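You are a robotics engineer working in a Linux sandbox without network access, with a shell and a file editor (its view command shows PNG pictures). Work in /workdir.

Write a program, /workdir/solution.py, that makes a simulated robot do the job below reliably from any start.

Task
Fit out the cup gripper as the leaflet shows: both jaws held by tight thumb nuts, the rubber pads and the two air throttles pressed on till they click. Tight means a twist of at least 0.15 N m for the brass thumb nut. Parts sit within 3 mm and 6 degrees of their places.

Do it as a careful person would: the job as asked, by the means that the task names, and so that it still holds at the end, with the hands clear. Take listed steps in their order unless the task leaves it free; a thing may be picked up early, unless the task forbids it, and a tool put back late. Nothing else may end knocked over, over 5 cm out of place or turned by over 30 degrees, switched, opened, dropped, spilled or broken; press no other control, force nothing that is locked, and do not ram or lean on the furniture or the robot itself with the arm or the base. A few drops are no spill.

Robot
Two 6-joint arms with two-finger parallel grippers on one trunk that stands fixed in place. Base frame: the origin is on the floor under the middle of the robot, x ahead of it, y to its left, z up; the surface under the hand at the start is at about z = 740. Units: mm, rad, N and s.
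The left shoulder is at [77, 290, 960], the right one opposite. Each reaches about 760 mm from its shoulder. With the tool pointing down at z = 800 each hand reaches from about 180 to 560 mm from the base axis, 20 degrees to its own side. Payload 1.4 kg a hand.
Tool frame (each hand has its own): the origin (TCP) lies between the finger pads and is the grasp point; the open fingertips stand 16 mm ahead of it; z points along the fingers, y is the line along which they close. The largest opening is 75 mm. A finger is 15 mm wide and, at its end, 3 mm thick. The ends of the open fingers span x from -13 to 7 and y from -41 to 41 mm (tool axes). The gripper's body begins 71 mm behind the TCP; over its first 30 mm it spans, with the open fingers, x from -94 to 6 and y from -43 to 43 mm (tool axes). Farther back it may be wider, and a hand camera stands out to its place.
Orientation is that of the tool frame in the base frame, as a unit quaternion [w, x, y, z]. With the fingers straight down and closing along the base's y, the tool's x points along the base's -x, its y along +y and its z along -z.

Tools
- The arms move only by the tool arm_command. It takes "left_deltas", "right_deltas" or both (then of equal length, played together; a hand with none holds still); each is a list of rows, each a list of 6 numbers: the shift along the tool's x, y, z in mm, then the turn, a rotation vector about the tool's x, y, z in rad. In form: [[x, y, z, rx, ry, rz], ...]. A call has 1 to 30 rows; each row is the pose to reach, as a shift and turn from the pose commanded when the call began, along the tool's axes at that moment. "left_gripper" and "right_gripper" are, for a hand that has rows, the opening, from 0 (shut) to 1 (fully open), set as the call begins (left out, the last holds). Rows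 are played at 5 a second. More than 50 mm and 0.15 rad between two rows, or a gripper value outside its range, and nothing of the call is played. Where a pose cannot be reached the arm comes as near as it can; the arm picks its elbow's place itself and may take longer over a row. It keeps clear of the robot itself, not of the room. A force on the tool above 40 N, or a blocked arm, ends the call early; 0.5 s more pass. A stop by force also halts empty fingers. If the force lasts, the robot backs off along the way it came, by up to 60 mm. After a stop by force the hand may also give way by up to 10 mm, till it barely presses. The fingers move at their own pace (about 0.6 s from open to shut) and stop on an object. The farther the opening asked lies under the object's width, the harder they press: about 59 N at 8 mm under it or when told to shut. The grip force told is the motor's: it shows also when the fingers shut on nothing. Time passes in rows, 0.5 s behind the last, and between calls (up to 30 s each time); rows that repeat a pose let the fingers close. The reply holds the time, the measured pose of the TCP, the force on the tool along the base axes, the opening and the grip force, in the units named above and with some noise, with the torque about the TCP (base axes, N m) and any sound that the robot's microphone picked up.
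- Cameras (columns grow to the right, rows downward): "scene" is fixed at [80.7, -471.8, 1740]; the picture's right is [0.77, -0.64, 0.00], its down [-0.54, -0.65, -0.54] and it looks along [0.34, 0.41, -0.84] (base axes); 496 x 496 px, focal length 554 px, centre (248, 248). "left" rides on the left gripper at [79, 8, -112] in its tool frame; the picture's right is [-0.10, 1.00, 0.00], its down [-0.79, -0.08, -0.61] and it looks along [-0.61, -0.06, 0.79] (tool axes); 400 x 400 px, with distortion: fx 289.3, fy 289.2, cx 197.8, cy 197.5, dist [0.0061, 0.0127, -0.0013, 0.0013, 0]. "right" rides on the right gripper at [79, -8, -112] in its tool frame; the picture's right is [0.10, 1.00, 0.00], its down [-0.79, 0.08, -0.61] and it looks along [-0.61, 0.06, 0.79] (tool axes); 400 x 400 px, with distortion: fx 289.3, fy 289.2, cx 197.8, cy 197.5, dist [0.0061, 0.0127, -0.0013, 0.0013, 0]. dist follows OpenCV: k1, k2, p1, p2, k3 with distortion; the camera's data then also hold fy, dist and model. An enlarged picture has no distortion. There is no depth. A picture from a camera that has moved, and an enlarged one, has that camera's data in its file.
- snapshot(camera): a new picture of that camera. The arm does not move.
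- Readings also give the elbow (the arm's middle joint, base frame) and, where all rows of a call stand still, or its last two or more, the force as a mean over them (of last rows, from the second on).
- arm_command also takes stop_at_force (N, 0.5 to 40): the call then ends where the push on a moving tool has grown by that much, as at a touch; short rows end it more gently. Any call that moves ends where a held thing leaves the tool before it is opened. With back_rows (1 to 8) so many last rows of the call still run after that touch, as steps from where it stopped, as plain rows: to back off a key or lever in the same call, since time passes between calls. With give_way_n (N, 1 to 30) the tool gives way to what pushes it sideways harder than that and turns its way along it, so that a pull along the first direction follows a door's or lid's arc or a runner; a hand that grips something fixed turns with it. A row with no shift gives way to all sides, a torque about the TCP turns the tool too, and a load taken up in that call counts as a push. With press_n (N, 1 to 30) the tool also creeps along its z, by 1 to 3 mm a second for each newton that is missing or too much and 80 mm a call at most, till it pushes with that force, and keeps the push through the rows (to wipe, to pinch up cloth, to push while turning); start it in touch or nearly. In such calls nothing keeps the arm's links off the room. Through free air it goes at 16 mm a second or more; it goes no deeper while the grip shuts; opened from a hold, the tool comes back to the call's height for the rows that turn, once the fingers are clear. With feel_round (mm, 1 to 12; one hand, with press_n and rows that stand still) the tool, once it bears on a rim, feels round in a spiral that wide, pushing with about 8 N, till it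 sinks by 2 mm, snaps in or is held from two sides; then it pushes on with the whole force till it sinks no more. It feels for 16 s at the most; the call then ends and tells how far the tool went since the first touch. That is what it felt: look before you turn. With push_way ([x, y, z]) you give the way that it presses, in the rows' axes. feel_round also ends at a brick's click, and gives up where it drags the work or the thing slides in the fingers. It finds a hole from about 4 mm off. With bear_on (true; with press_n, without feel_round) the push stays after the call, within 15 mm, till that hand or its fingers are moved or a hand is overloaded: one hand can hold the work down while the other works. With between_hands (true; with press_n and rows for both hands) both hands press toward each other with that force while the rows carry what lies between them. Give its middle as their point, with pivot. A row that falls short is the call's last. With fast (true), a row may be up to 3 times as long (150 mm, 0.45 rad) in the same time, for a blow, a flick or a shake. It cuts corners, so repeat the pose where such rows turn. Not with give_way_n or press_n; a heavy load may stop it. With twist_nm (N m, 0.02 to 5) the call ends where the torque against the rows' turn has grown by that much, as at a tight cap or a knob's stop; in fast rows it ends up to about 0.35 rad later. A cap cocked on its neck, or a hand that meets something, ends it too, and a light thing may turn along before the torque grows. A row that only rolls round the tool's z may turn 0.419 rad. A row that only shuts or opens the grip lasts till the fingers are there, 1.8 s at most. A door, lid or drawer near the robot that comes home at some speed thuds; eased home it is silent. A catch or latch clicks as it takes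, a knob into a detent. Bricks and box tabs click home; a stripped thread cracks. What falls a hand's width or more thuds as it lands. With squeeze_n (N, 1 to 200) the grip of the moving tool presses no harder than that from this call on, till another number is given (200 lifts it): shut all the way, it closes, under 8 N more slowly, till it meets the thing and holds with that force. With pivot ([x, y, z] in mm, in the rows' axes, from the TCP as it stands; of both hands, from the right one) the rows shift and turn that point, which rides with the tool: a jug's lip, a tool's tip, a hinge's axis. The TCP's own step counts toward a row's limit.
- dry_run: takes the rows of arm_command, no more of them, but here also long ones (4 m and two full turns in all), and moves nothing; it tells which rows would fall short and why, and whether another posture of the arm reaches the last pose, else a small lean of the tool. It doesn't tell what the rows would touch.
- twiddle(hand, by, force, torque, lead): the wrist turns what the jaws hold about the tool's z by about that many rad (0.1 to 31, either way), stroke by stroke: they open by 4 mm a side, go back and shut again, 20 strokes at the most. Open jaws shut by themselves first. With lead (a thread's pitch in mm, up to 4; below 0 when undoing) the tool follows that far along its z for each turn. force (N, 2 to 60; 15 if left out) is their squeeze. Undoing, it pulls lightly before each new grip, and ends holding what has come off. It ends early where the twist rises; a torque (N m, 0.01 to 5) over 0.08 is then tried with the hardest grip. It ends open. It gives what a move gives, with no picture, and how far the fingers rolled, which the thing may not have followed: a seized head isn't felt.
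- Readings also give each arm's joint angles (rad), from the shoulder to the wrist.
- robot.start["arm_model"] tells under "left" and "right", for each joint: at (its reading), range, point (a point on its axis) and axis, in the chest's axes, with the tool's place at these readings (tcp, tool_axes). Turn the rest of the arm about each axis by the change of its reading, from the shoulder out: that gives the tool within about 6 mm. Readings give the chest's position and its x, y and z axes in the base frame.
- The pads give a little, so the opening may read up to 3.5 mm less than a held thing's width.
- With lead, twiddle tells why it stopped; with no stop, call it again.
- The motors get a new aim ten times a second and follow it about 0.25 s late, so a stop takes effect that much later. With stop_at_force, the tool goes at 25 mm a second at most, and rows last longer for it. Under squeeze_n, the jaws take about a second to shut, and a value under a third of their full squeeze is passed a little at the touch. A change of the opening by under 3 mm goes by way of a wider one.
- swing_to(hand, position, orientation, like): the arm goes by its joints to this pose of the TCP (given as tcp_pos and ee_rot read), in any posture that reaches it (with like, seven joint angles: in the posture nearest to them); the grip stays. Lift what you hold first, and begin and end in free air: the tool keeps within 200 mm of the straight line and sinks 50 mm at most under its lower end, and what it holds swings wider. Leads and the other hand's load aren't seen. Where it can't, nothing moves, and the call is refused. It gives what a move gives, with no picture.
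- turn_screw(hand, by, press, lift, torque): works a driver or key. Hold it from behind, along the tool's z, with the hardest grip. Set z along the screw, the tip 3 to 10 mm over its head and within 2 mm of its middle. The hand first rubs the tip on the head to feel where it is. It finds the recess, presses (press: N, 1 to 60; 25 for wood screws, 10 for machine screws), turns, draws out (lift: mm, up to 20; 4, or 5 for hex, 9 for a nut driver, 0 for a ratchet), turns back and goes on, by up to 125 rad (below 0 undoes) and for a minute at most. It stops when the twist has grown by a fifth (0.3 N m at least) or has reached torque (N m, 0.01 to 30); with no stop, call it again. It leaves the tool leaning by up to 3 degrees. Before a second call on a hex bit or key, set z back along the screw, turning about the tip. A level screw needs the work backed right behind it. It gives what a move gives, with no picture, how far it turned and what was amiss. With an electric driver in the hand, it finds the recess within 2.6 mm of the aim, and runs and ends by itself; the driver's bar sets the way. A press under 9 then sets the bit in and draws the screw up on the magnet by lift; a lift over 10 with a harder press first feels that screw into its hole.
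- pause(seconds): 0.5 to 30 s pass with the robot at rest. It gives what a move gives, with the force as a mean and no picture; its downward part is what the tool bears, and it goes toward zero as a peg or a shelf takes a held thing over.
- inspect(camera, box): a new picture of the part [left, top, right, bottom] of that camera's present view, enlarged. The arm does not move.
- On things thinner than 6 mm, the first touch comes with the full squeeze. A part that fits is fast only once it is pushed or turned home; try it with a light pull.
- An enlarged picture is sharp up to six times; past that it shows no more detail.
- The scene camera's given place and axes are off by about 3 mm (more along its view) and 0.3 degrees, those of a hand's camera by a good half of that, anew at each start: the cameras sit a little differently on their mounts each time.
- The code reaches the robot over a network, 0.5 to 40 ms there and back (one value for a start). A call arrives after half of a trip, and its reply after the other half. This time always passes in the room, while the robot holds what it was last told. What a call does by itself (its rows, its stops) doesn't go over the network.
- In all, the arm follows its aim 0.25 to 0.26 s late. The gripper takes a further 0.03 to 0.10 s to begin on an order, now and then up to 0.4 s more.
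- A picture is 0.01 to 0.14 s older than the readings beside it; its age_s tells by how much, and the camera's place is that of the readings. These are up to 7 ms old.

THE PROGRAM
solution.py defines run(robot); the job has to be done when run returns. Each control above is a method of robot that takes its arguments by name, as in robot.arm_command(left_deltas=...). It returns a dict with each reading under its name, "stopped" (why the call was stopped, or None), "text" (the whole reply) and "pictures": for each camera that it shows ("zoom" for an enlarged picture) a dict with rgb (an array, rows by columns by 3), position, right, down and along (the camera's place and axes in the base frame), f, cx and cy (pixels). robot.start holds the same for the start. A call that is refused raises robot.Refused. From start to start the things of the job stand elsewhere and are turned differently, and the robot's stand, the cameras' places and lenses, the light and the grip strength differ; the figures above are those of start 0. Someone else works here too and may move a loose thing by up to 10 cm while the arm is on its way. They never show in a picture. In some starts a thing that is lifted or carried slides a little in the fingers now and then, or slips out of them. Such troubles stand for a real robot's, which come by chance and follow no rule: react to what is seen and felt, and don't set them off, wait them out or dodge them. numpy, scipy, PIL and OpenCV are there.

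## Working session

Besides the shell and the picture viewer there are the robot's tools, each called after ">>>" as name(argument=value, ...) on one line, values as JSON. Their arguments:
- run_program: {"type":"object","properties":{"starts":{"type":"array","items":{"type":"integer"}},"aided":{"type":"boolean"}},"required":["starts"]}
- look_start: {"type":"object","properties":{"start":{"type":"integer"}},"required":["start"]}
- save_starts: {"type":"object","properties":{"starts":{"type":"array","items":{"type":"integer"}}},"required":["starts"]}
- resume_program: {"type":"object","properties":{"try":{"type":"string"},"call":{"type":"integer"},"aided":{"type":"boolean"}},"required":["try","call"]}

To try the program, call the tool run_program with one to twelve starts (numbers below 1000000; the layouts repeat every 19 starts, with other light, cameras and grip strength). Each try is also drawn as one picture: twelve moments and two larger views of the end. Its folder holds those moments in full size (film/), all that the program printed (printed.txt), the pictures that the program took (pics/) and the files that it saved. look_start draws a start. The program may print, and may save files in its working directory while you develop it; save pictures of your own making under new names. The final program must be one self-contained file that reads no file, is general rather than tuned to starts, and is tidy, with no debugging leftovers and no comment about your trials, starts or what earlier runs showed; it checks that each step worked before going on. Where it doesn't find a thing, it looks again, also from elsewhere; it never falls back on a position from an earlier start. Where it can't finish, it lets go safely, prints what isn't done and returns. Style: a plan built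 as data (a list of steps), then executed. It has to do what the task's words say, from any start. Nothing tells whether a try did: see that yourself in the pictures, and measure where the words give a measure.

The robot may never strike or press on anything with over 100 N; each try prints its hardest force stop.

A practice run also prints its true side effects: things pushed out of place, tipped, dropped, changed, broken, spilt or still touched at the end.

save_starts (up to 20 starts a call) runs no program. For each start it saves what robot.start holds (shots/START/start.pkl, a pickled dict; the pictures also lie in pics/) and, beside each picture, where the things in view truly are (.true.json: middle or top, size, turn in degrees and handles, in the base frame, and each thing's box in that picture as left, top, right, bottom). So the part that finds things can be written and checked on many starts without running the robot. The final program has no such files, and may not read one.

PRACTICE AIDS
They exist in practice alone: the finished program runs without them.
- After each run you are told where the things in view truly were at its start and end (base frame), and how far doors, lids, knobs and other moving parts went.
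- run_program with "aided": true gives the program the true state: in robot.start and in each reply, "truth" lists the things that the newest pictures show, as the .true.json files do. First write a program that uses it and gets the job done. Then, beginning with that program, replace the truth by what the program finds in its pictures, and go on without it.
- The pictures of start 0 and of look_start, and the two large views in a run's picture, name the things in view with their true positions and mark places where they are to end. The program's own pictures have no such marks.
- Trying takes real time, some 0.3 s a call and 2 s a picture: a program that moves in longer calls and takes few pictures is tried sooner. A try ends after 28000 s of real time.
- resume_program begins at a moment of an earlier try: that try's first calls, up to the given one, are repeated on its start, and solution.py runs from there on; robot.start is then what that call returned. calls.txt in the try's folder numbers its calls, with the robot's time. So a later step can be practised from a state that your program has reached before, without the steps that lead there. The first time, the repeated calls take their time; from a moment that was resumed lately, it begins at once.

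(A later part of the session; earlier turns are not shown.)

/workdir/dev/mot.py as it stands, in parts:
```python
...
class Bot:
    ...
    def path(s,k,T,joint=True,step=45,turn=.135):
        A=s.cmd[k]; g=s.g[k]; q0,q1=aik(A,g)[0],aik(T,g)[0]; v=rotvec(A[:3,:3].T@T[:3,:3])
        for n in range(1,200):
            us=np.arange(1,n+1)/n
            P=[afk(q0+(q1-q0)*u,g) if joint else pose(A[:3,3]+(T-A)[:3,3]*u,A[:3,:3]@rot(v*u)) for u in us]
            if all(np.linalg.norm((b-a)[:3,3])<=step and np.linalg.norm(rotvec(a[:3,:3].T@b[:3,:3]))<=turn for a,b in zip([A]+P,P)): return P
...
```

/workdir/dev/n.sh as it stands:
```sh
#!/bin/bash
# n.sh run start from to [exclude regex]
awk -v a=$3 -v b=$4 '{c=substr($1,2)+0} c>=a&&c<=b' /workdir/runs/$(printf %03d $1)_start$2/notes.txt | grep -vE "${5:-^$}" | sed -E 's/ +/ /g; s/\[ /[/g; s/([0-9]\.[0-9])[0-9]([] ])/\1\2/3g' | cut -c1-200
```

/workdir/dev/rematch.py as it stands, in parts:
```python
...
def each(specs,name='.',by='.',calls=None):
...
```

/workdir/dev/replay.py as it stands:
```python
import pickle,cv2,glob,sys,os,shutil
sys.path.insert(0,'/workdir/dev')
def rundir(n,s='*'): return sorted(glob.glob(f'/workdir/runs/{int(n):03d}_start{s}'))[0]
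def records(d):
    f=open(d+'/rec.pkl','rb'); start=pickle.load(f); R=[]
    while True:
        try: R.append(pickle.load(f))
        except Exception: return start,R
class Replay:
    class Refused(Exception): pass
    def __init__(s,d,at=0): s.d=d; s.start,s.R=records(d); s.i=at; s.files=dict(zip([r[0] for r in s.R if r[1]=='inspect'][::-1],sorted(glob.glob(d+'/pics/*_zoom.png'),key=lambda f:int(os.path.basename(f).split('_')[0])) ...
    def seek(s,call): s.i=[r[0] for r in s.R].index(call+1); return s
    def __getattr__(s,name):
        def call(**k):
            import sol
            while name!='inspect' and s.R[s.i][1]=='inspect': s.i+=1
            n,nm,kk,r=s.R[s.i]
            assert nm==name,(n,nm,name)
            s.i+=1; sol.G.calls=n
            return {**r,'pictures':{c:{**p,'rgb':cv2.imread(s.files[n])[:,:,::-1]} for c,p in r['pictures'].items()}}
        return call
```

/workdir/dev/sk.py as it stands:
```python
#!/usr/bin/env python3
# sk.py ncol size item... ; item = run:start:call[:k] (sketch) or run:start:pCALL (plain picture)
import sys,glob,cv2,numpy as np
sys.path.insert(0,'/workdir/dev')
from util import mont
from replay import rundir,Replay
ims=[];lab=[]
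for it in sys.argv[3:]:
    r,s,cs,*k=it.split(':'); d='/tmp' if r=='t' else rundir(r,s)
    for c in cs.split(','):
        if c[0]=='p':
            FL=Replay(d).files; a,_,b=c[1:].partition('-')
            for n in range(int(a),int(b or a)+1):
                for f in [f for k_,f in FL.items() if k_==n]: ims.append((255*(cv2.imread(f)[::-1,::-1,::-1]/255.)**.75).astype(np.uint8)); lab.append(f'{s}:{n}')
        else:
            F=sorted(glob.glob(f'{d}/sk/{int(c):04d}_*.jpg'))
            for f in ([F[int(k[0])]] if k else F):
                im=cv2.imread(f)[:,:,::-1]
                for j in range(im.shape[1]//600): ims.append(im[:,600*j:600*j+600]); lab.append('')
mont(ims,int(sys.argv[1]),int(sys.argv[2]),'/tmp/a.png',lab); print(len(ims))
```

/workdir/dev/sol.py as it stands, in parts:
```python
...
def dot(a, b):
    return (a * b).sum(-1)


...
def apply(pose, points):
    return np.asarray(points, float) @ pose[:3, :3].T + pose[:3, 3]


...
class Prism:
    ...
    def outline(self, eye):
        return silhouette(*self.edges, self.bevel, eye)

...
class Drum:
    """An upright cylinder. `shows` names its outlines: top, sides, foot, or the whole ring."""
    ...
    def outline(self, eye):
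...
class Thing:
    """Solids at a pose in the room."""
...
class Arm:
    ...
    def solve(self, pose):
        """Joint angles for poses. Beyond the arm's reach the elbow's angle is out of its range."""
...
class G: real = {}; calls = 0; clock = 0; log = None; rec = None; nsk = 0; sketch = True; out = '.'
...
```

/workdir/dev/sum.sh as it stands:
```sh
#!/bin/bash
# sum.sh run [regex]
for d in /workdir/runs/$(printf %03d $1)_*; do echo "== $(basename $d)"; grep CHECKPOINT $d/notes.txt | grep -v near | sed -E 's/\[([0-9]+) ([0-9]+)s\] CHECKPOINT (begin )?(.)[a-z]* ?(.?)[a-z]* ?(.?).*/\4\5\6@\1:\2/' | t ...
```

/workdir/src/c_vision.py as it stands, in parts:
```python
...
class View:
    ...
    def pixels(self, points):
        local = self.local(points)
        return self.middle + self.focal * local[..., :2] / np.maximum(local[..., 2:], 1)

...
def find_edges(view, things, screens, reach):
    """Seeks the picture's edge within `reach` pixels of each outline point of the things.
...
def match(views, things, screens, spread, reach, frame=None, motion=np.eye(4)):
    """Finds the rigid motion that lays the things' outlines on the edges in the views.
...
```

>>> run_program(starts=[5,6,7,8,9,10,11,12,13,14,15,16], aided=true)

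```text
start 5: the program ran to its end; ended at 470 s after 355 calls; force stops 0; side effects: none; picture: runs/021_start5/film.png
truly, at the start (base frame, mm): left gripper jaw middle [429.0, -68.0, 755.0], turned -160.0 degrees; right gripper jaw middle [343.0, 197.0, 755.0], turned 28.0 degrees; brass thumb nut middle [439.0, -204.0, 747.0], turned -23.0 degrees; brass thumb nut middle [440.0, -312.0, 747.0], turned -23.0 degrees; rubber grip pad middle [481.0, 288.0, 752.0], turned -14.0 degrees; rubber grip pad middle [433.0, 209.0, 752.0], turned 39.0 degrees; rubber grip pad middle [602.0, 286.0, 752.0], turned 4.0 degrees; rubber grip pad middle [525.0, 270.0, 752.0], turned -128.0 degrees; blue air throttle middle [506.0, -280.0, 757.0], turned -76.0 degrees; red air throttle middle [556.0, -167.0, 757.0], turned 122.0 degrees
truly, at the end (base frame, mm): left gripper jaw middle [528.0, 58.0, 821.0], turned -90.0 degrees; right gripper jaw middle [528.0, -17.0, 821.0], turned -92.0 degrees; brass thumb nut middle [588.0, 53.0, 833.0], turned -23.0 degrees; brass thumb nut middle [588.0, -13.0, 833.0], turned 8.0 degrees; rubber grip pad middle [481.0, 288.0, 752.0], turned -14.0 degrees; rubber grip pad middle [524.0, -20.0, 833.0], turned 27.0 degrees; rubber grip pad middle [602.0, 286.0, 752.0], turned 4.0 degrees; rubber grip pad middle [524.0, 62.0, 833.0], turned -142.0 degrees; blue air throttle middle [640.0, 53.0, 820.0], turned -17.0 degrees; red air throttle middle [640.0, -13.0, 820.0], turned 133.0 degrees; gripper leaflet middle [841.0, 128.0, 873.0], turned -94.0 degrees
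Setback: the blue throttle does not sit in the fingers as it was taken
Setback: the blue throttle does not sit in the fingers as it was taken

start 6: the program ran to its end; ended at 541 s after 425 calls; force stops 0; side effects: none; picture: runs/021_start6/film.png
truly, at the start (base frame, mm): left gripper jaw middle [393.0, -169.0, 755.0], turned -177.0 degrees; right gripper jaw middle [575.0, 172.0, 755.0], turned -153.0 degrees; brass thumb nut middle [534.0, -200.0, 747.0], turned -85.0 degrees; brass thumb nut middle [493.0, -324.0, 747.0], turned -125.0 degrees; rubber grip pad middle [477.0, 240.0, 752.0], turned -131.0 degrees; rubber grip pad middle [504.0, 330.0, 752.0], turned 22.0 degrees; rubber grip pad middle [453.0, 314.0, 752.0], turned -119.0 degrees; rubber grip pad middle [576.0, 272.0, 752.0], turned 97.0 degrees; blue air throttle middle [682.0, -360.0, 757.0], turned -76.0 degrees; red air throttle middle [687.0, -194.0, 757.0], turned -144.0 degrees
truly, at the end (base frame, mm): left gripper jaw middle [529.0, 58.0, 821.0], turned -90.0 degrees; right gripper jaw middle [529.0, -17.0, 821.0], turned -92.0 degrees; brass thumb nut middle [588.0, 53.0, 833.0], turned -78.0 degrees; brass thumb nut middle [588.0, -13.0, 833.0], turned -135.0 degrees; rubber grip pad middle [524.0, -21.0, 833.0], turned -149.0 degrees; rubber grip pad middle [504.0, 330.0, 752.0], turned 22.0 degrees; rubber grip pad middle [453.0, 314.0, 752.0], turned -119.0 degrees; blue air throttle middle [640.0, 53.0, 820.0], turned -17.0 degrees; red air throttle middle [640.0, -13.0, 820.0], turned -136.0 degrees; gripper leaflet middle [794.0, 92.0, 873.0], turned -79.0 degrees
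Setback: the cup gripper was not found
Setback: the cup gripper was not found
Setback: the thumb nut does not go on

start 7: the program ran to its end; ended at 518 s after 435 calls; force stops 0; side effects: none; picture: runs/021_start7/film.png
truly, at the start (base frame, mm): left gripper jaw middle [379.0, -99.0, 755.0], turned 125.0 degrees; right gripper jaw middle [412.0, 112.0, 755.0], turned 35.0 degrees; brass thumb nut middle [450.0, -263.0, 747.0], turned 46.0 degrees; brass thumb nut middle [509.0, -217.0, 747.0], turned -19.0 degrees; rubber grip pad middle [469.0, 343.0, 752.0], turned 88.0 degrees; rubber grip pad middle [462.0, 294.0, 752.0], turned 74.0 degrees; rubber grip pad middle [668.0, 257.0, 752.0], turned 10.0 degrees; rubber grip pad middle [537.0, 201.0, 752.0], turned 62.0 degrees; blue air throttle middle [713.0, -301.0, 757.0], turned -40.0 degrees; red air throttle middle [551.0, -186.0, 757.0], turned -128.0 degrees
truly, at the end (base frame, mm): left gripper jaw middle [529.0, 8.0, 821.0], turned -90.0 degrees; right gripper jaw middle [529.0, -67.0, 821.0], turned -92.0 degrees; brass thumb nut middle [588.0, -63.0, 833.0], turned 31.0 degrees; brass thumb nut middle [588.0, 3.0, 833.0], turned -38.0 degrees; rubber grip pad middle [469.0, 343.0, 752.0], turned 88.0 degrees; rubber grip pad middle [462.0, 294.0, 752.0], turned 74.0 degrees; rubber grip pad middle [525.0, 12.0, 833.0], turned -17.0 degrees; rubber grip pad middle [524.0, -70.0, 833.0], turned 38.0 degrees; blue air throttle middle [640.0, 3.0, 820.0], turned -33.0 degrees; red air throttle middle [640.0, -63.0, 820.0], turned -128.0 degrees; gripper leaflet middle [784.0, -30.0, 873.0], turned -89.0 degrees
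Setback: no left jaw was found

start 8: the program ran to its end; ended at 387 s after 293 calls; force stops 0; side effects: none; picture: runs/021_start8/film.png
truly, at the start (base frame, mm): left gripper jaw middle [397.0, -128.0, 755.0], turned -62.0 degrees; right gripper jaw middle [567.0, 137.0, 755.0], turned -83.0 degrees; brass thumb nut middle [483.0, -226.0, 747.0], turned -29.0 degrees; brass thumb nut middle [528.0, -287.0, 747.0], turned -61.0 degrees; rubber grip pad middle [488.0, 297.0, 752.0], turned 77.0 degrees; rubber grip pad middle [438.0, 143.0, 752.0], turned -150.0 degrees; rubber grip pad middle [657.0, 322.0, 752.0], turned -72.0 degrees; rubber grip pad middle [436.0, 258.0, 752.0], turned 17.0 degrees; blue air throttle middle [617.0, -195.0, 757.0], turned 33.0 degrees; red air throttle middle [574.0, -322.0, 757.0], turned 90.0 degrees
truly, at the end (base frame, mm): left gripper jaw middle [528.0, 58.0, 821.0], turned -90.0 degrees; right gripper jaw middle [528.0, -17.0, 821.0], turned -91.0 degrees; brass thumb nut middle [588.0, 53.0, 833.0], turned -21.0 degrees; brass thumb nut middle [588.0, -13.0, 833.0], turned -65.0 degrees; rubber grip pad middle [488.0, 297.0, 752.0], turned 77.0 degrees; rubber grip pad middle [524.0, -21.0, 833.0], turned -129.0 degrees; rubber grip pad middle [657.0, 322.0, 752.0], turned -72.0 degrees; rubber grip pad middle [524.0, 62.0, 833.0], turned -9.0 degrees; blue air throttle middle [640.0, 53.0, 820.0], turned 83.0 degrees; red air throttle middle [640.0, -13.0, 820.0], turned 109.0 degrees; gripper leaflet middle [815.0, 116.0, 873.0], turned -92.0 degrees

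start 9: the program ran to its end; ended at 456 s after 360 calls; force stops 0; side effects: none; picture: runs/021_start9/film.png
truly, at the start (base frame, mm): left gripper jaw middle [376.0, -93.0, 755.0], turned 167.0 degrees; right gripper jaw middle [495.0, 145.0, 755.0], turned 19.0 degrees; brass thumb nut middle [505.0, -126.0, 747.0], turned 154.0 degrees; brass thumb nut middle [501.0, -258.0, 747.0], turned 130.0 degrees; rubber grip pad middle [553.0, 325.0, 752.0], turned 124.0 degrees; rubber grip pad middle [413.0, 75.0, 752.0], turned -65.0 degrees; rubber grip pad middle [438.0, 248.0, 752.0], turned 120.0 degrees; rubber grip pad middle [701.0, 175.0, 752.0], turned -76.0 degrees; blue air throttle middle [424.0, -308.0, 757.0], turned -124.0 degrees; red air throttle middle [626.0, -211.0, 757.0], turned -173.0 degrees
truly, at the end (base frame, mm): left gripper jaw middle [529.0, 9.0, 821.0], turned -91.0 degrees; right gripper jaw middle [529.0, -69.0, 821.0], turned -89.0 degrees; brass thumb nut middle [588.0, 3.0, 833.0], turned 76.0 degrees; brass thumb nut middle [588.0, -63.0, 833.0], turned 114.0 degrees; rubber grip pad middle [553.0, 325.0, 752.0], turned 124.0 degrees; rubber grip pad middle [525.0, -73.0, 833.0], turned -69.0 degrees; rubber grip pad middle [438.0, 248.0, 752.0], turned 120.0 degrees; rubber grip pad middle [524.0, 13.0, 833.0], turned -100.0 degrees; blue air throttle middle [640.0, 3.0, 820.0], turned -61.0 degrees; red air throttle middle [640.0, -63.0, 820.0], turned -155.0 degrees; gripper leaflet middle [815.0, -125.0, 873.0], turned -92.0 degrees
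Setback: the blue throttle does not sit in the fingers as it was taken

start 10: the program ran to its end; ended at 611 s after 474 calls; force stops 0; side effects: none; picture: runs/021_start10/film.png
truly, at the start (base frame, mm): left gripper jaw middle [527.0, -132.0, 755.0], turned 82.0 degrees; right gripper jaw middle [300.0, 117.0, 755.0], turned 6.0 degrees; brass thumb nut middle [321.0, -297.0, 747.0], turned 175.0 degrees; brass thumb nut middle [486.0, -409.0, 747.0], turned -75.0 degrees; rubber grip pad middle [292.0, 316.0, 752.0], turned -140.0 degrees; rubber grip pad middle [491.0, 294.0, 752.0], turned -26.0 degrees; rubber grip pad middle [658.0, 381.0, 752.0], turned -105.0 degrees; rubber grip pad middle [448.0, 242.0, 752.0], turned -101.0 degrees; blue air throttle middle [744.0, -271.0, 757.0], turned -57.0 degrees
truly, at the end (base frame, mm): left gripper jaw middle [233.0, -37.0, 755.0], turned 108.0 degrees; right gripper jaw middle [528.0, -16.0, 821.0], turned -93.0 degrees; brass thumb nut middle [588.0, -13.0, 833.0], turned -126.0 degrees; brass thumb nut middle [486.0, -409.0, 747.0], turned -75.0 degrees; rubber grip pad middle [292.0, 316.0, 752.0], turned -140.0 degrees; rubber grip pad middle [491.0, 294.0, 752.0], turned -26.0 degrees; rubber grip pad middle [658.0, 381.0, 752.0], turned -105.0 degrees; rubber grip pad middle [524.0, -20.0, 833.0], turned -128.0 degrees; blue air throttle middle [640.0, 53.0, 820.0], turned 55.0 degrees; red air throttle middle [640.0, -13.0, 820.0], turned -141.0 degrees; gripper leaflet middle [812.0, -2.0, 873.0], turned -96.0 degrees
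Setback: no left jaw was found
Setback: no left jaw was found
Setback: no left jaw was found
FAILED left jaw
Setback: the blue throttle does not sit in the fingers as it was taken

start 11: the program ran to its end; ended at 407 s after 322 calls; force stops 0; side effects: none; picture: runs/021_start11/film.png
truly, at the start (base frame, mm): left gripper jaw middle [388.0, -186.0, 755.0], turned -100.0 degrees; right gripper jaw middle [338.0, 22.0, 755.0], turned 58.0 degrees; brass thumb nut middle [335.0, -281.0, 747.0], turned 2.0 degrees; brass thumb nut middle [406.0, -295.0, 747.0], turned 146.0 degrees; rubber grip pad middle [411.0, 308.0, 752.0], turned -9.0 degrees; rubber grip pad middle [473.0, 263.0, 752.0], turned 125.0 degrees; rubber grip pad middle [516.0, 350.0, 752.0], turned 140.0 degrees; rubber grip pad middle [483.0, 183.0, 752.0], turned 173.0 degrees; blue air throttle middle [543.0, -363.0, 757.0], turned 174.0 degrees; red air throttle middle [647.0, -253.0, 757.0], turned -123.0 degrees
truly, at the end (base frame, mm): left gripper jaw middle [529.0, 9.0, 821.0], turned -91.0 degrees; right gripper jaw middle [528.0, -68.0, 821.0], turned -91.0 degrees; brass thumb nut middle [588.0, -63.0, 833.0], turned 56.0 degrees; brass thumb nut middle [588.0, 3.0, 833.0], turned 95.0 degrees; rubber grip pad middle [411.0, 308.0, 752.0], turned -9.0 degrees; rubber grip pad middle [525.0, 13.0, 833.0], turned 103.0 degrees; rubber grip pad middle [516.0, 350.0, 752.0], turned 140.0 degrees; rubber grip pad middle [524.0, -72.0, 833.0], turned 143.0 degrees; blue air throttle middle [640.0, 3.0, 820.0], turned -175.0 degrees; red air throttle middle [640.0, -63.0, 820.0], turned -122.0 degrees; gripper leaflet middle [804.0, -52.0, 873.0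], turned -98.0 degrees
Setback: the blue throttle does not sit in the fingers as it was taken
Setback: the blue throttle does not sit in the fingers as it was taken
Setback: the blue throttle does not sit in the fingers as it was taken
FAILED blue throttle

start 12: the program ran to its end; ended at 576 s after 424 calls; force stops 0; side effects: none; picture: runs/021_start12/film.png
truly, at the start (base frame, mm): left gripper jaw middle [370.0, -51.0, 755.0], turned 9.0 degrees; right gripper jaw middle [493.0, 235.0, 755.0], turned 8.0 degrees; brass thumb nut middle [454.0, -159.0, 747.0], turned -48.0 degrees; brass thumb nut middle [549.0, -196.0, 747.0], turned 53.0 degrees; rubber grip pad middle [399.0, 311.0, 752.0], turned -138.0 degrees; rubber grip pad middle [541.0, 366.0, 752.0], turned 118.0 degrees; rubber grip pad middle [706.0, 430.0, 752.0], turned 33.0 degrees; rubber grip pad middle [575.0, 243.0, 752.0], turned -127.0 degrees; blue air throttle middle [465.0, -253.0, 757.0], turned -5.0 degrees; red air throttle middle [556.0, -155.0, 757.0], turned -101.0 degrees
truly, at the end (base frame, mm): left gripper jaw middle [529.0, 109.0, 821.0], turned -90.0 degrees; right gripper jaw middle [528.0, 34.0, 821.0], turned -92.0 degrees; brass thumb nut middle [588.0, 103.0, 833.0], turned -45.0 degrees; brass thumb nut middle [588.0, 37.0, 833.0], turned 6.0 degrees; rubber grip pad middle [524.0, 113.0, 833.0], turned -159.0 degrees; rubber grip pad middle [541.0, 366.0, 752.0], turned 118.0 degrees; rubber grip pad middle [706.0, 430.0, 752.0], turned 33.0 degrees; rubber grip pad middle [524.0, 30.0, 833.0], turned -146.0 degrees; red air throttle middle [640.0, 37.0, 820.0], turned -40.0 degrees; gripper leaflet middle [823.0, 5.0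, 873.0], turned -81.0 degrees
Setback: the blue throttle does not sit in the fingers as it was taken
Setback: the blue throttle does not sit in the fingers as it was taken
Setback: the blue throttle does not sit in the fingers as it was taken
FAILED blue throttle
Setback: the red throttle does not sit in the fingers as it was taken

start 13: the program ran to its end; ended at 462 s after 363 calls; force stops 0; side effects: none; picture: runs/021_start13/film.png
truly, at the start (base frame, mm): left gripper jaw middle [366.0, -70.0, 755.0], turned -36.0 degrees; right gripper jaw middle [573.0, 212.0, 755.0], turned 97.0 degrees; brass thumb nut middle [501.0, -149.0, 747.0], turned -1.0 degrees; rubber grip pad middle [424.0, 274.0, 752.0], turned -152.0 degrees; rubber grip pad middle [317.0, 253.0, 752.0], turned 174.0 degrees; rubber grip pad middle [662.0, 330.0, 752.0], turned 125.0 degrees; rubber grip pad middle [512.0, 279.0, 752.0], turned -162.0 degrees; blue air throttle middle [533.0, -343.0, 757.0], turned -122.0 degrees; red air throttle middle [671.0, -212.0, 757.0], turned 79.0 degrees
truly, at the end (base frame, mm): left gripper jaw middle [530.0, 59.0, 821.0], turned -90.0 degrees; right gripper jaw middle [528.0, -17.0, 821.0], turned -92.0 degrees; brass thumb nut middle [588.0, 53.0, 833.0], turned -11.0 degrees; brass thumb nut middle [588.0, -13.0, 833.0], turned -150.0 degrees; rubber grip pad middle [363.0, 313.0, 752.0], turned -157.0 degrees; rubber grip pad middle [317.0, 253.0, 752.0], turned 174.0 degrees; rubber grip pad middle [525.0, 63.0, 833.0], turned 96.0 degrees; rubber grip pad middle [524.0, -20.0, 833.0], turned -179.0 degrees; blue air throttle middle [640.0, 53.0, 820.0], turned -39.0 degrees; red air throttle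 middle [640.0, -13.0, 820.0], turned 77.0 degrees; gripper leaflet middle [814.0, -73.0, 873.0], turned -87.0 degrees
Setback: the blue throttle does not sit in the fingers as it was taken
Setback: the blue throttle does not sit in the fingers as it was taken
Setback: the blue throttle does not sit in the fingers as it was taken
FAILED blue throttle

start 14: the program ran to its end; ended at 461 s after 335 calls; force stops 0; side effects: none; picture: runs/021_start14/film.png
truly, at the start (base frame, mm): left gripper jaw middle [519.0, -156.0, 755.0], turned 14.0 degrees; right gripper jaw middle [413.0, 97.0, 755.0], turned 37.0 degrees; brass thumb nut middle [519.0, -304.0, 747.0], turned 107.0 degrees; brass thumb nut middle [435.0, -411.0, 747.0], turned -84.0 degrees; rubber grip pad middle [408.0, 233.0, 752.0], turned 84.0 degrees; rubber grip pad middle [585.0, 289.0, 752.0], turned 60.0 degrees; rubber grip pad middle [583.0, 337.0, 752.0], turned -6.0 degrees; rubber grip pad middle [676.0, 259.0, 752.0], turned 109.0 degrees; blue air throttle middle [646.0, -335.0, 757.0], turned -117.0 degrees; red air throttle middle [532.0, -262.0, 757.0], turned -31.0 degrees
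truly, at the end (base frame, mm): left gripper jaw middle [528.0, 59.0, 821.0], turned -90.0 degrees; right gripper jaw middle [529.0, -16.0, 821.0], turned -93.0 degrees; brass thumb nut middle [588.0, 53.0, 833.0], turned 67.0 degrees; brass thumb nut middle [588.0, -13.0, 833.0], turned -51.0 degrees; rubber grip pad middle [524.0, 63.0, 833.0], turned 68.0 degrees; rubber grip pad middle [585.0, 289.0, 752.0], turned 60.0 degrees; rubber grip pad middle [583.0, 337.0, 752.0], turned -6.0 degrees; rubber grip pad middle [524.0, -20.0, 833.0], turned 93.0 degrees; blue air throttle middle [640.0, 53.0, 820.0], turned -47.0 degrees; red air throttle middle [640.0, -13.0, 820.0], turned -14.0 degrees; gripper leaflet middle [802.0, -19.0, 873.0], turned -77.0 degrees

start 15: the program ran to its end; ended at 419 s after 313 calls; force stops 0; side effects: none; picture: runs/021_start15/film.png
truly, at the start (base frame, mm): left gripper jaw middle [524.0, -127.0, 755.0], turned 100.0 degrees; right gripper jaw middle [419.0, 160.0, 755.0], turned -17.0 degrees; brass thumb nut middle [520.0, -226.0, 747.0], turned -170.0 degrees; brass thumb nut middle [365.0, -276.0, 747.0], turned -135.0 degrees; rubber grip pad middle [423.0, 376.0, 752.0], turned 108.0 degrees; rubber grip pad middle [339.0, 261.0, 752.0], turned 177.0 degrees; rubber grip pad middle [677.0, 434.0, 752.0], turned 140.0 degrees; rubber grip pad middle [659.0, 261.0, 752.0], turned 174.0 degrees; blue air throttle middle [533.0, -360.0, 757.0], turned 45.0 degrees; red air throttle middle [482.0, -287.0, 757.0], turned 135.0 degrees
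truly, at the end (base frame, mm): left gripper jaw middle [528.0, 59.0, 821.0], turned -90.0 degrees; right gripper jaw middle [528.0, -17.0, 821.0], turned -92.0 degrees; brass thumb nut middle [588.0, 53.0, 833.0], turned -172.0 degrees; brass thumb nut middle [588.0, -13.0, 833.0], turned -79.0 degrees; rubber grip pad middle [423.0, 376.0, 752.0], turned 108.0 degrees; rubber grip pad middle [524.0, 63.0, 833.0], turned -162.0 degrees; rubber grip pad middle [677.0, 434.0, 752.0], turned 140.0 degrees; rubber grip pad middle [524.0, -21.0, 833.0], turned 140.0 degrees; blue air throttle middle [640.0, 53.0, 820.0], turned 116.0 degrees; red air throttle middle [640.0, -13.0, 820.0], turned 134.0 degrees; gripper leaflet middle [837.0, 121.0, 873.0], turned -93.0 degrees

start 16: the program ran to its end; ended at 426 s after 329 calls; force stops 0; side effects: none; picture: runs/021_start16/film.png
truly, at the start (base frame, mm): left gripper jaw middle [378.0, -126.0, 755.0], turned -63.0 degrees; right gripper jaw middle [547.0, 161.0, 755.0], turned 81.0 degrees; brass thumb nut middle [501.0, -286.0, 747.0], turned 120.0 degrees; brass thumb nut middle [315.0, -289.0, 747.0], turned 103.0 degrees; rubber grip pad middle [392.0, 410.0, 752.0], turned 7.0 degrees; rubber grip pad middle [549.0, 250.0, 752.0], turned -8.0 degrees; rubber grip pad middle [640.0, 218.0, 752.0], turned 178.0 degrees; rubber grip pad middle [705.0, 207.0, 752.0], turned 73.0 degrees; blue air throttle middle [520.0, -391.0, 757.0], turned -30.0 degrees; red air throttle middle [622.0, -241.0, 757.0], turned 173.0 degrees
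truly, at the end (base frame, mm): left gripper jaw middle [529.0, 57.0, 821.0], turned -89.0 degrees; right gripper jaw middle [529.0, -18.0, 821.0], turned -91.0 degrees; brass thumb nut middle [588.0, 53.0, 833.0], turned 139.0 degrees; brass thumb nut middle [588.0, -13.0, 833.0], turned 176.0 degrees; rubber grip pad middle [392.0, 410.0, 752.0], turned 7.0 degrees; rubber grip pad middle [525.0, 61.0, 833.0], turned -20.0 degrees; rubber grip pad middle [525.0, -21.0, 833.0], turned 151.0 degrees; rubber grip pad middle [705.0, 207.0, 752.0], turned 73.0 degrees; blue air throttle middle [640.0, 53.0, 820.0], turned 20.0 degrees; red air throttle middle [640.0, -13.0, 820.0], turned -175.0 degrees; gripper leaflet middle [802.0, -41.0, 873.0], turned -97.0 degrees
```

```bash
cd /workdir; dev/sum.sh 21 'SETBACK|Error|trouble' | sed -E "s/\('carry_out', [0-9]+\), //; s/[()',]//g; s/ [0-9]{3,4}( |\])/\1/g" | cut -c1-170; df -h . | tail -1
```

```text
== 021_start10
lj@65:62 lj@166:203 lj@235:292 rj@306:381 rtn@334:422 rip@357:456 bt@384:491 bt@412:533 rt@443:574 e@474:611 
[162 199s] SETBACK no left jaw was found [seat_jaw bring fetch find]
[231 289s] SETBACK no left jaw was found [seat_jaw bring fetch find]
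[302 378s] SETBACK no left jaw was found [seat_jaw bring fetch find]
[402 516s] SETBACK the blue throttle does not sit in the fingers as it was taken [press_on bring line_up sight check_grip]
377:snap 436:snap 467:snap 
== 021_start11
lj@68:61 rj@94:94 ltn@124:142 rtn@152:179 rip@175:215 lip@203:250 bt@237:299 bt@261:333 bt@276:351 rt@291:370 e@322:407 
[257 327s] SETBACK the blue throttle does not sit in the fingers as it was taken [press_on bring slip_on sight check_grip]
[272 346s] SETBACK the blue throttle does not sit in the fingers as it was taken [press_on bring slip_on sight check_grip]
[287 365s] SETBACK the blue throttle does not sit in the fingers as it was taken [press_on bring slip_on sight check_grip]
196:snap 255:snap 315:snap 
== 021_start12
lj@57:55 rj@98:116 ltn@138:173 rtn@169:219 rip@193:252 lip@228:292 bt@252:322 bt@274:355 bt@313:412 rt@345:457 rt@390:530 e@424:576 
[264 339s] SETBACK the blue throttle does not sit in the fingers as it was taken [press_on bring fetch pick check_grip]
[303 396s] SETBACK the blue throttle does not sit in the fingers as it was taken [press_on bring slip_on sight check_grip]
[341 451s] SETBACK the blue throttle does not sit in the fingers as it was taken [press_on bring slip_on sight check_grip]
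[380 511s] SETBACK the red throttle does not sit in the fingers as it was taken [press_on bring slip_on sight check_grip]
221:snap 245:snap 339:snap 417:snap 
== 021_start13
lj@71:63 rj@97:99 ltn@142:162 rtn@167:197 rip@197:234 lip@222:265 bt@262:318 bt@299:378 bt@314:398 rt@329:417 e@363:462 
[295 372s] SETBACK the blue throttle does not sit in the fingers as it was taken [press_on bring slip_on sight check_grip]
[310 392s] SETBACK the blue throttle does not sit in the fingers as it was taken [press_on bring slip_on sight check_grip]
[325 411s] SETBACK the blue throttle does not sit in the fingers as it was taken [press_on bring slip_on sight check_grip]
215:snap 255:snap 293:snap 358:snap 
== 021_start14
lj@64:66 rj@106:132 ltn@149:197 rtn@188:257 rip@217:297 lip@246:334 bt@270:364 rt@310:427 e@335:461 
239:snap 263:snap 303:snap 328:snap 
== 021_start15
lj@57:54 rj@97:115 ltn@131:159 rtn@169:218 rip@193:253 lip@222:290 bt@249:326 rt@287:383 e@313:419 
215:snap 242:snap 280:snap 308:snap 
== 021_start16
lj@63:56 rj@97:101 ltn@135:162 rtn@176:222 rip@202:263 lip@231:299 bt@260:334 rt@300:393 e@329:426 
224:snap 253:snap 293:snap 322:snap 
== 021_start5
lj@59:64 rj@85:100 ltn@153:193 rtn@177:227 rip@201:262 lip@227:294 bt@256:332 bt@299:398 bt@314:417 rt@330:436 e@355:470 
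[295 392s] SETBACK the blue throttle does not sit in the fingers as it was taken [press_on bring slip_on sight check_grip]
[310 412s] SETBACK the blue throttle does not sit in the fingers as it was taken [press_on bring slip_on sight check_grip]
220:snap 249:snap 293:snap 348:snap 
== 021_start6
lj@104:111 rj@137:156 ltn@161:186 ltn@247:304 rtn@277:346 rip@301:379 lip@329:413 bt@356:443 rt@398:508 e@425:541 
[16 23s] SETBACK the cup gripper was not found [survey]
[30 47s] SETBACK the cup gripper was not found [survey]
[237 287s] SETBACK the thumb nut does not go on [nut_only start_nut bring]
322:snap 349:snap 391:snap 418:snap 
== 021_start7
lj@71:63 lj@160:166 rj@217:245 ltn@268:313 rtn@293:342 rip@322:374 lip@348:406 bt@377:444 rt@406:484 e@435:518 
[156 162s] SETBACK no left jaw was found [seat_jaw bring fetch find]
341:snap 370:snap 399:snap 428:snap 
== 021_start8
lj@54:57 rj@88:101 ltn@115:137 rtn@154:198 rip@179:231 lip@205:264 bt@229:294 rt@267:351 e@293:387 
198:snap 222:snap 260:snap 288:snap 
== 021_start9
lj@65:54 rj@114:132 ltn@164:205 rtn@191:237 rip@220:269 lip@247:305 bt@273:339 bt@317:404 rt@333:422 e@360:456 
[313 399s] SETBACK the blue throttle does not sit in the fingers as it was taken [press_on bring slip_on sight check_grip]
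240:snap 268:snap 311:snap 353:snap 
/dev/vda        252G  3.4G   78G   5% /
```

```bash
cd /workdir && dev/n.sh 21 11 237 261 found; dev/n.sh 21 12 252 274; python3 dev/sk.py 4 400 21:11:257:-1 21:11:254:-1 21:12:264,303,380:-1 21:13:295:-1 21:12:p258-261
```

```text
[237 299s] bearings 0.81 690 [1.02 0.5 0.7] [-2.3 -2.2 -2.8]
[237 299s] seated [-0.64 0.03 0.6 -11.6 -5.6 0.1]
[237 299s] CHECKPOINT begin blue throttle
[241 306s] leg blue throttle [224.95 7.33] right tilt 0.745 from [530.2 -386.1 737.7 ] 0.0 to [640.4 -21.7 802.4 ] 0.135 True
[243 310s] pick 0 miss [-0.35 0.38 -45.9] part [530.9 -385.9 738.2 -0.0 0.0 0. ]
[245 313s] pick 1 miss [1.05 1.18 0.2] part [531.1 -384.4 738.3 -0.0 0.0 -0.0]
[246 315s] gripped 16.8 52.9
[248 316s] held 0.564 0.538 [0. 0.01 0.08 -0.0 -0.2 0. ]
[251 320s] bearings 0.83 148 [0.45 3.7 1.0] [3.4 0.0 -0.6]
[251 320s] held 0.598 0.615 [-0.02 0.02 -0. -0.0 -0.1 0. ]
[251 320s] sight [-0.83 -3.66 27.1 -2.3 -1.1 0.7] F [-3.3 -2.2 -1.1]
[254 324s] bearings 0.86 203 [0.03 0.3 0.2] [0.7 0.4 -4.0]
[254 324s] held 0.607 0.607 [-0.01 0.01 -0.0 -0.0 -0.0 0. ]
[254 324s] sight [-1.22 -1.17 14.3 -0.5 4.2 3.8] F [-2.9 -2.1 -0.7]
[255 327s] HEARD snap
[255 327s] lower 3.0 3.5 [-0.62 -0.34 -2.1 -2.2 10.8 -3.0] F [-3.6 -1.8 1.1]
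[257 327s] bearings 0.82 230 [-0.12 -0.4 -1.9] [2.0 1.9 -1.8]
[257 327s] held 0.436 0.427 [0. 0.01 0.02 -0.0 -0.2 -0. ]
[257 327s] SETBACK the blue throttle does not sit in the fingers as it was taken [('carry_out', 1420), ('press_on', 1235), ('bring', 1181), ('slip_on', 1149), ('sight', 1115), ('check_grip', 1061)]
[261 333s] CHECKPOINT begin blue throttle
[252 322s] bearings 0.78 542 [0.35 -0.9 1.0] [0.1 -0.8 -0.3]
[252 322s] seated [0.16 -0.08 -0.2 -8.7 -3.4 0.1]
[252 322s] CHECKPOINT begin blue throttle
[256 329s] found blue throttle [462.41 -249.27 754.7] 0.002
[257 329s] leg blue throttle [9.95 118.05 13.7 6.8] right tilt 0.1 from [462.3 -249.3 737.2] 0.176 to [380. -100. 740.] 0.524 False
[259 333s] pick 0 miss [-0.84 0.71 -44.3] part [462.6 -249.9 737.5 -0. 0. 0.1]
[261 337s] pick 1 miss [0.79 0.94 -0.0] part [462.3 -249.2 737.9 -0. 0. 0.1]
[262 338s] gripped 16.7 57.9
[264 339s] held 0.219 0.412 [0.06 0.48 0.6 13.5 -0.3 -0.0]
[264 339s] SETBACK the blue throttle does not sit in the fingers as it was taken [('carry_out', 1420), ('press_on', 1235), ('bring', 1176), ('fetch', 1088), ('pick', 1050), ('check_grip', 1061)]
[269 346s] held 0.289 0.482 [0.85 0.01 -0.4 -3.4 10.5 0.2]
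[270 350s] set down [424.74 -200.88 737.3 -0. 0. 0.3] [0.5 -0.1 0.3]
[274 355s] CHECKPOINT begin blue throttle
8
```

View /tmp/a.png

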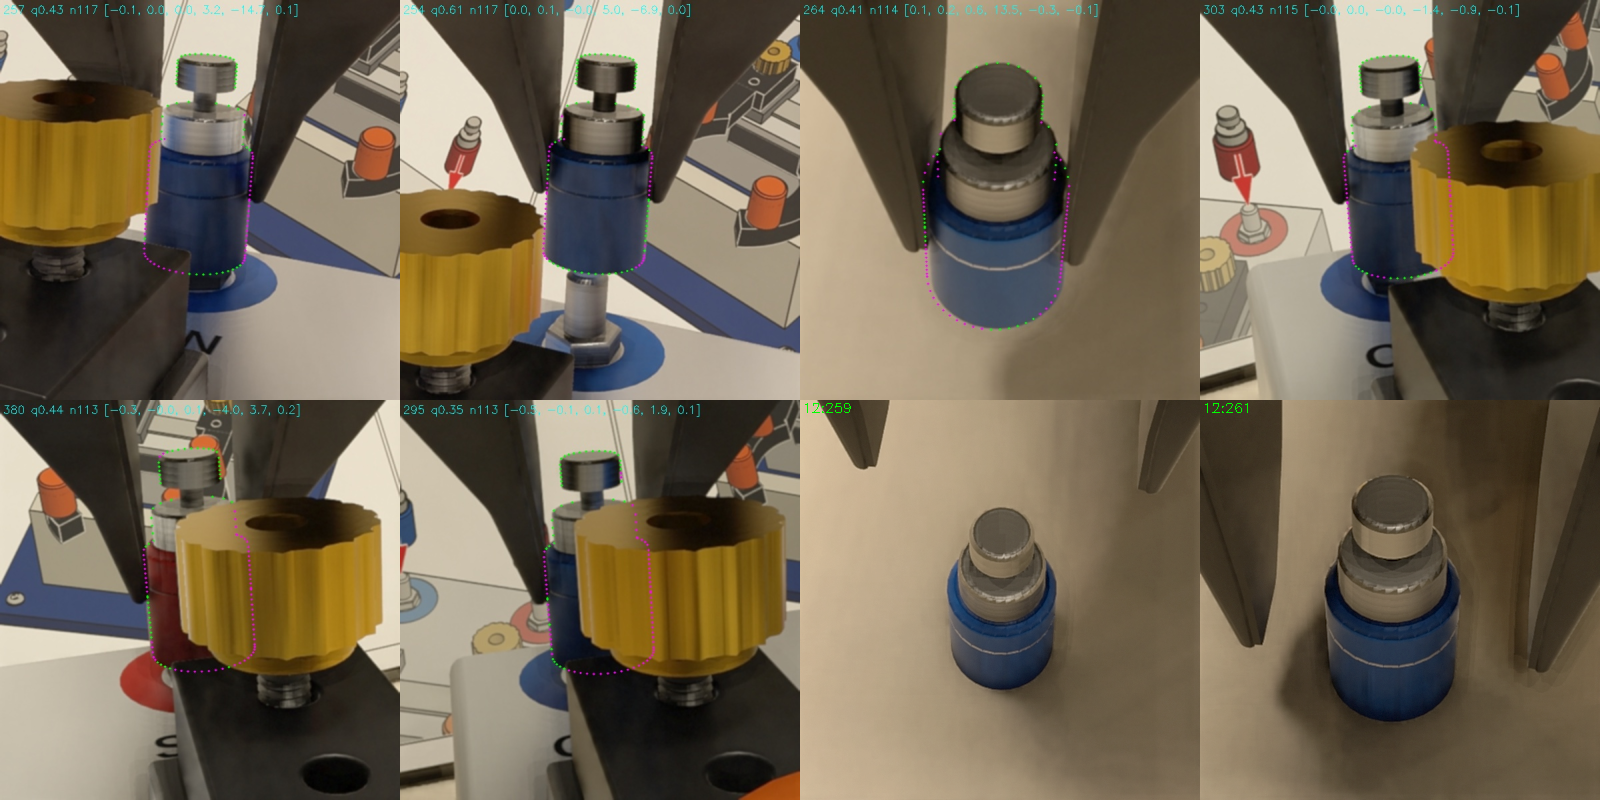

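```bash
cd /workdir && cat > /tmp/p4.py <<'E'
import sys; sys.path.insert(0,'/workdir/dev')
from rematch import *
G.sketch=False
A=[x for x in each('21:*','throttle','measure')]
def sol_(p,c): 
    r,h,r2,h2,r3,z3,h3,z0=p
    return [Drum(0,0,r,z0,11,c,'sides foot',48),Drum(0,0,r,10,h,c,'top sides',40,.4),Drum(0,0,r2,h,h2,'any',bevel=.8),Drum(0,0,r3,z3,h3,'any','top sides foot',marks=24,bevel=.8)]
p=np.array([8.92,19,7.05,26,5,29.2,35,0])
for it in range(4):
    J=[];R=[]
    for d,m,V,T,S in A:
        v=V[1]; pose=T[0].pose; c=T[0].kind.colour
        pose=match(V,[Thing(sol_(p,c),pose)],S,(.02,1,.02,.01,.001,.001),2).motion@pose
        eye=apply(inv(pose),v.eye)
        pts=lambda p:np.vstack([s.outline(eye)[0] for s in sol_(p,c)])
        P,n,dd,w=find_edges(v,[Thing(sol_(p,c),pose)],S,6 if it<2 else 4)
        base=pts(p); idx=[np.argmin(norm(apply(pose,base)-q,axis=1)) for q in P]
        sc=v.focal/norm(P.mean(0)-v.eye)
        r0=(dd-dot(v.pixels(P),n))/sc
        Jk=np.array([(dot(v.pixels(apply(pose,pts(p+.01*e)[idx])),n)-dot(v.pixels(P),n))/sc/.01 for e in np.eye(8)]).T
        ok=(w>.3)&(abs(r0)<.7)
        J.append(Jk[ok]);R.append(r0[ok])
    J=np.vstack(J);R=np.concatenate(R)
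    p=p+np.linalg.solve(J.T@J+np.eye(8),J.T@R)
    print(p,R.std())
E
python3 /tmp/p4.py; grep -H ' held ' runs/021*/notes.txt | sed -E 's/runs.021_start//; s/.notes.txt//; s/ +/ /g; s/\[ /[/g; s/[][]/ /g' | awk '$7^2+$8^2+$9^2>4 || $11^2>1500'; grep -h seated runs/021*/notes.txt | sed -E 's/[][]/ /g' | awk '{printf "(%s %s %s) ",$4,$5,$6}' | fold -w 220
```

```text
[ 8.82 18.7   6.99 25.72  4.97 29.25 34.69 -0.4 ] 0.22207665486492642
[ 8.79 18.7   6.99 25.65  4.97 29.3  34.68 -0.48] 0.1485550486101173
[ 8.78 18.68  7.   25.6   4.98 29.3  34.66 -0.48] 0.1390853854896268
[ 8.78 18.67  7.   25.58  4.98 29.3  34.66 -0.48] 0.1402180839787472
10: 466 602s  held 0.69 0.733  0.94 -0.01 -0.07 0.16 -39.92 0.11 
13: 325 411s  held 0.278 0.383  1.95 -0.18 -0.48 -1.09 -9.1 -0.  
14: 327 452s  held 0.739 0.809  1.39 0.01 -0.17 0.02 -41.18 0.02 
16: 295 388s  held 0.543 0.664  2.61 -0.5 -1.46 -4.08 26.87 0.51 
16: 324 422s  held 0.595 0.698  1.4 0.17 -0.15 7.07 -46.94 1.29 
5: 310 412s  held 0.261 0.417  3.02 -0.08 -2.04 1.95 -3.71 0.18 
5: 325 431s  held 0.163 0.678  1.26 -1.23 -1.1 7.87 -9.31 0.41 
7: 389 462s  held 0.391 0.809  1.49 0.05 1.74 1.25 -1.9 0.04 
(-0.06 -0.25 -0.03) (-1.72 0.07 1.95) (0.2 0.06 -0.46) (0.27 0.03 -0.48) (0.02 0.08 -0.17) (0.09 -0.47 -0.16) (-0.89 0.13 0.67) (-0.64 0.03 0.69) (0.28 0.01 -0.54) (-0.29 0.27 0.03) (0.25 0.09 -0.32) (-1.11 1.62 0.09) (0
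.16 -0.08 -0.25) (0.25 -0.03 -0.48) (-0.23 0.19 -0.11) (0.13 -0.19 -0.02) (-2.45 -0.19 2.21) (-1.58 0.14 1.18) (0.35 0.06 -0.57) (-0.16 0.19 -0.14) (-0.1 -0.33 -0.06) (-1.24 2.8 -0.16) (0.29 -0.05 -0.31) (0.53 -0.02 -0.7
) (0.73 -0.14 -0.85) (-0.14 0.37 0.01) (0.1 -0.3 0.04) (-0.66 0.04 0.56) (-1.45 0.13 1.47) (0.35 -0.02 -0.56) (0.5 0.05 -0.63) (0.79 0.1 -0.02) (0.25 -0.34 -0.06) (-1.03 0.2 1.06) (-2.38 0.36 2.46) (0.55 -0.02 -0.57) (0.
12 -0.09 -0.33) (-0.11 -0.2 -0.1) (0.25 -0.13 -0.07) (-1.3 -0.1 1.2) (-2.14 0.32 1.99) (0.25 0.03 -0.4) (-0.12 0.03 -0.31) (-0.32 0.22 -0.09) (-0.08 -0.4 0.04) (-0.47 -0.02 0.46) (-1.39 0.08 1.23) (0.44 -0.01 -0.6) (0.4 
0.03 -0.6) (0.1 0.39 -0.15) (-0.04 -0.28 -0.06) (-1.72 0.19 1.47) (-2.05 -0.09 1.31) (-0.6 0.27 -0.01) (-0.29 0.06 -0.13) (0.1 0.1 -0.07) (0.03 -0.07 -0.05) (-0.41 -0.06 0.32) (-1.3 0.03 1.36) (0.46 0.04 -0.58) (0.65 -0.
04 -0.63) (0.19 0.33 -0.02) (0.14 -0.16 -0.2) (0.03 0.2 -0.13) (0.27 -0.26 -0.14) (0.57 0.06 -0.65) (0.69 0.04 -0.9) 
```

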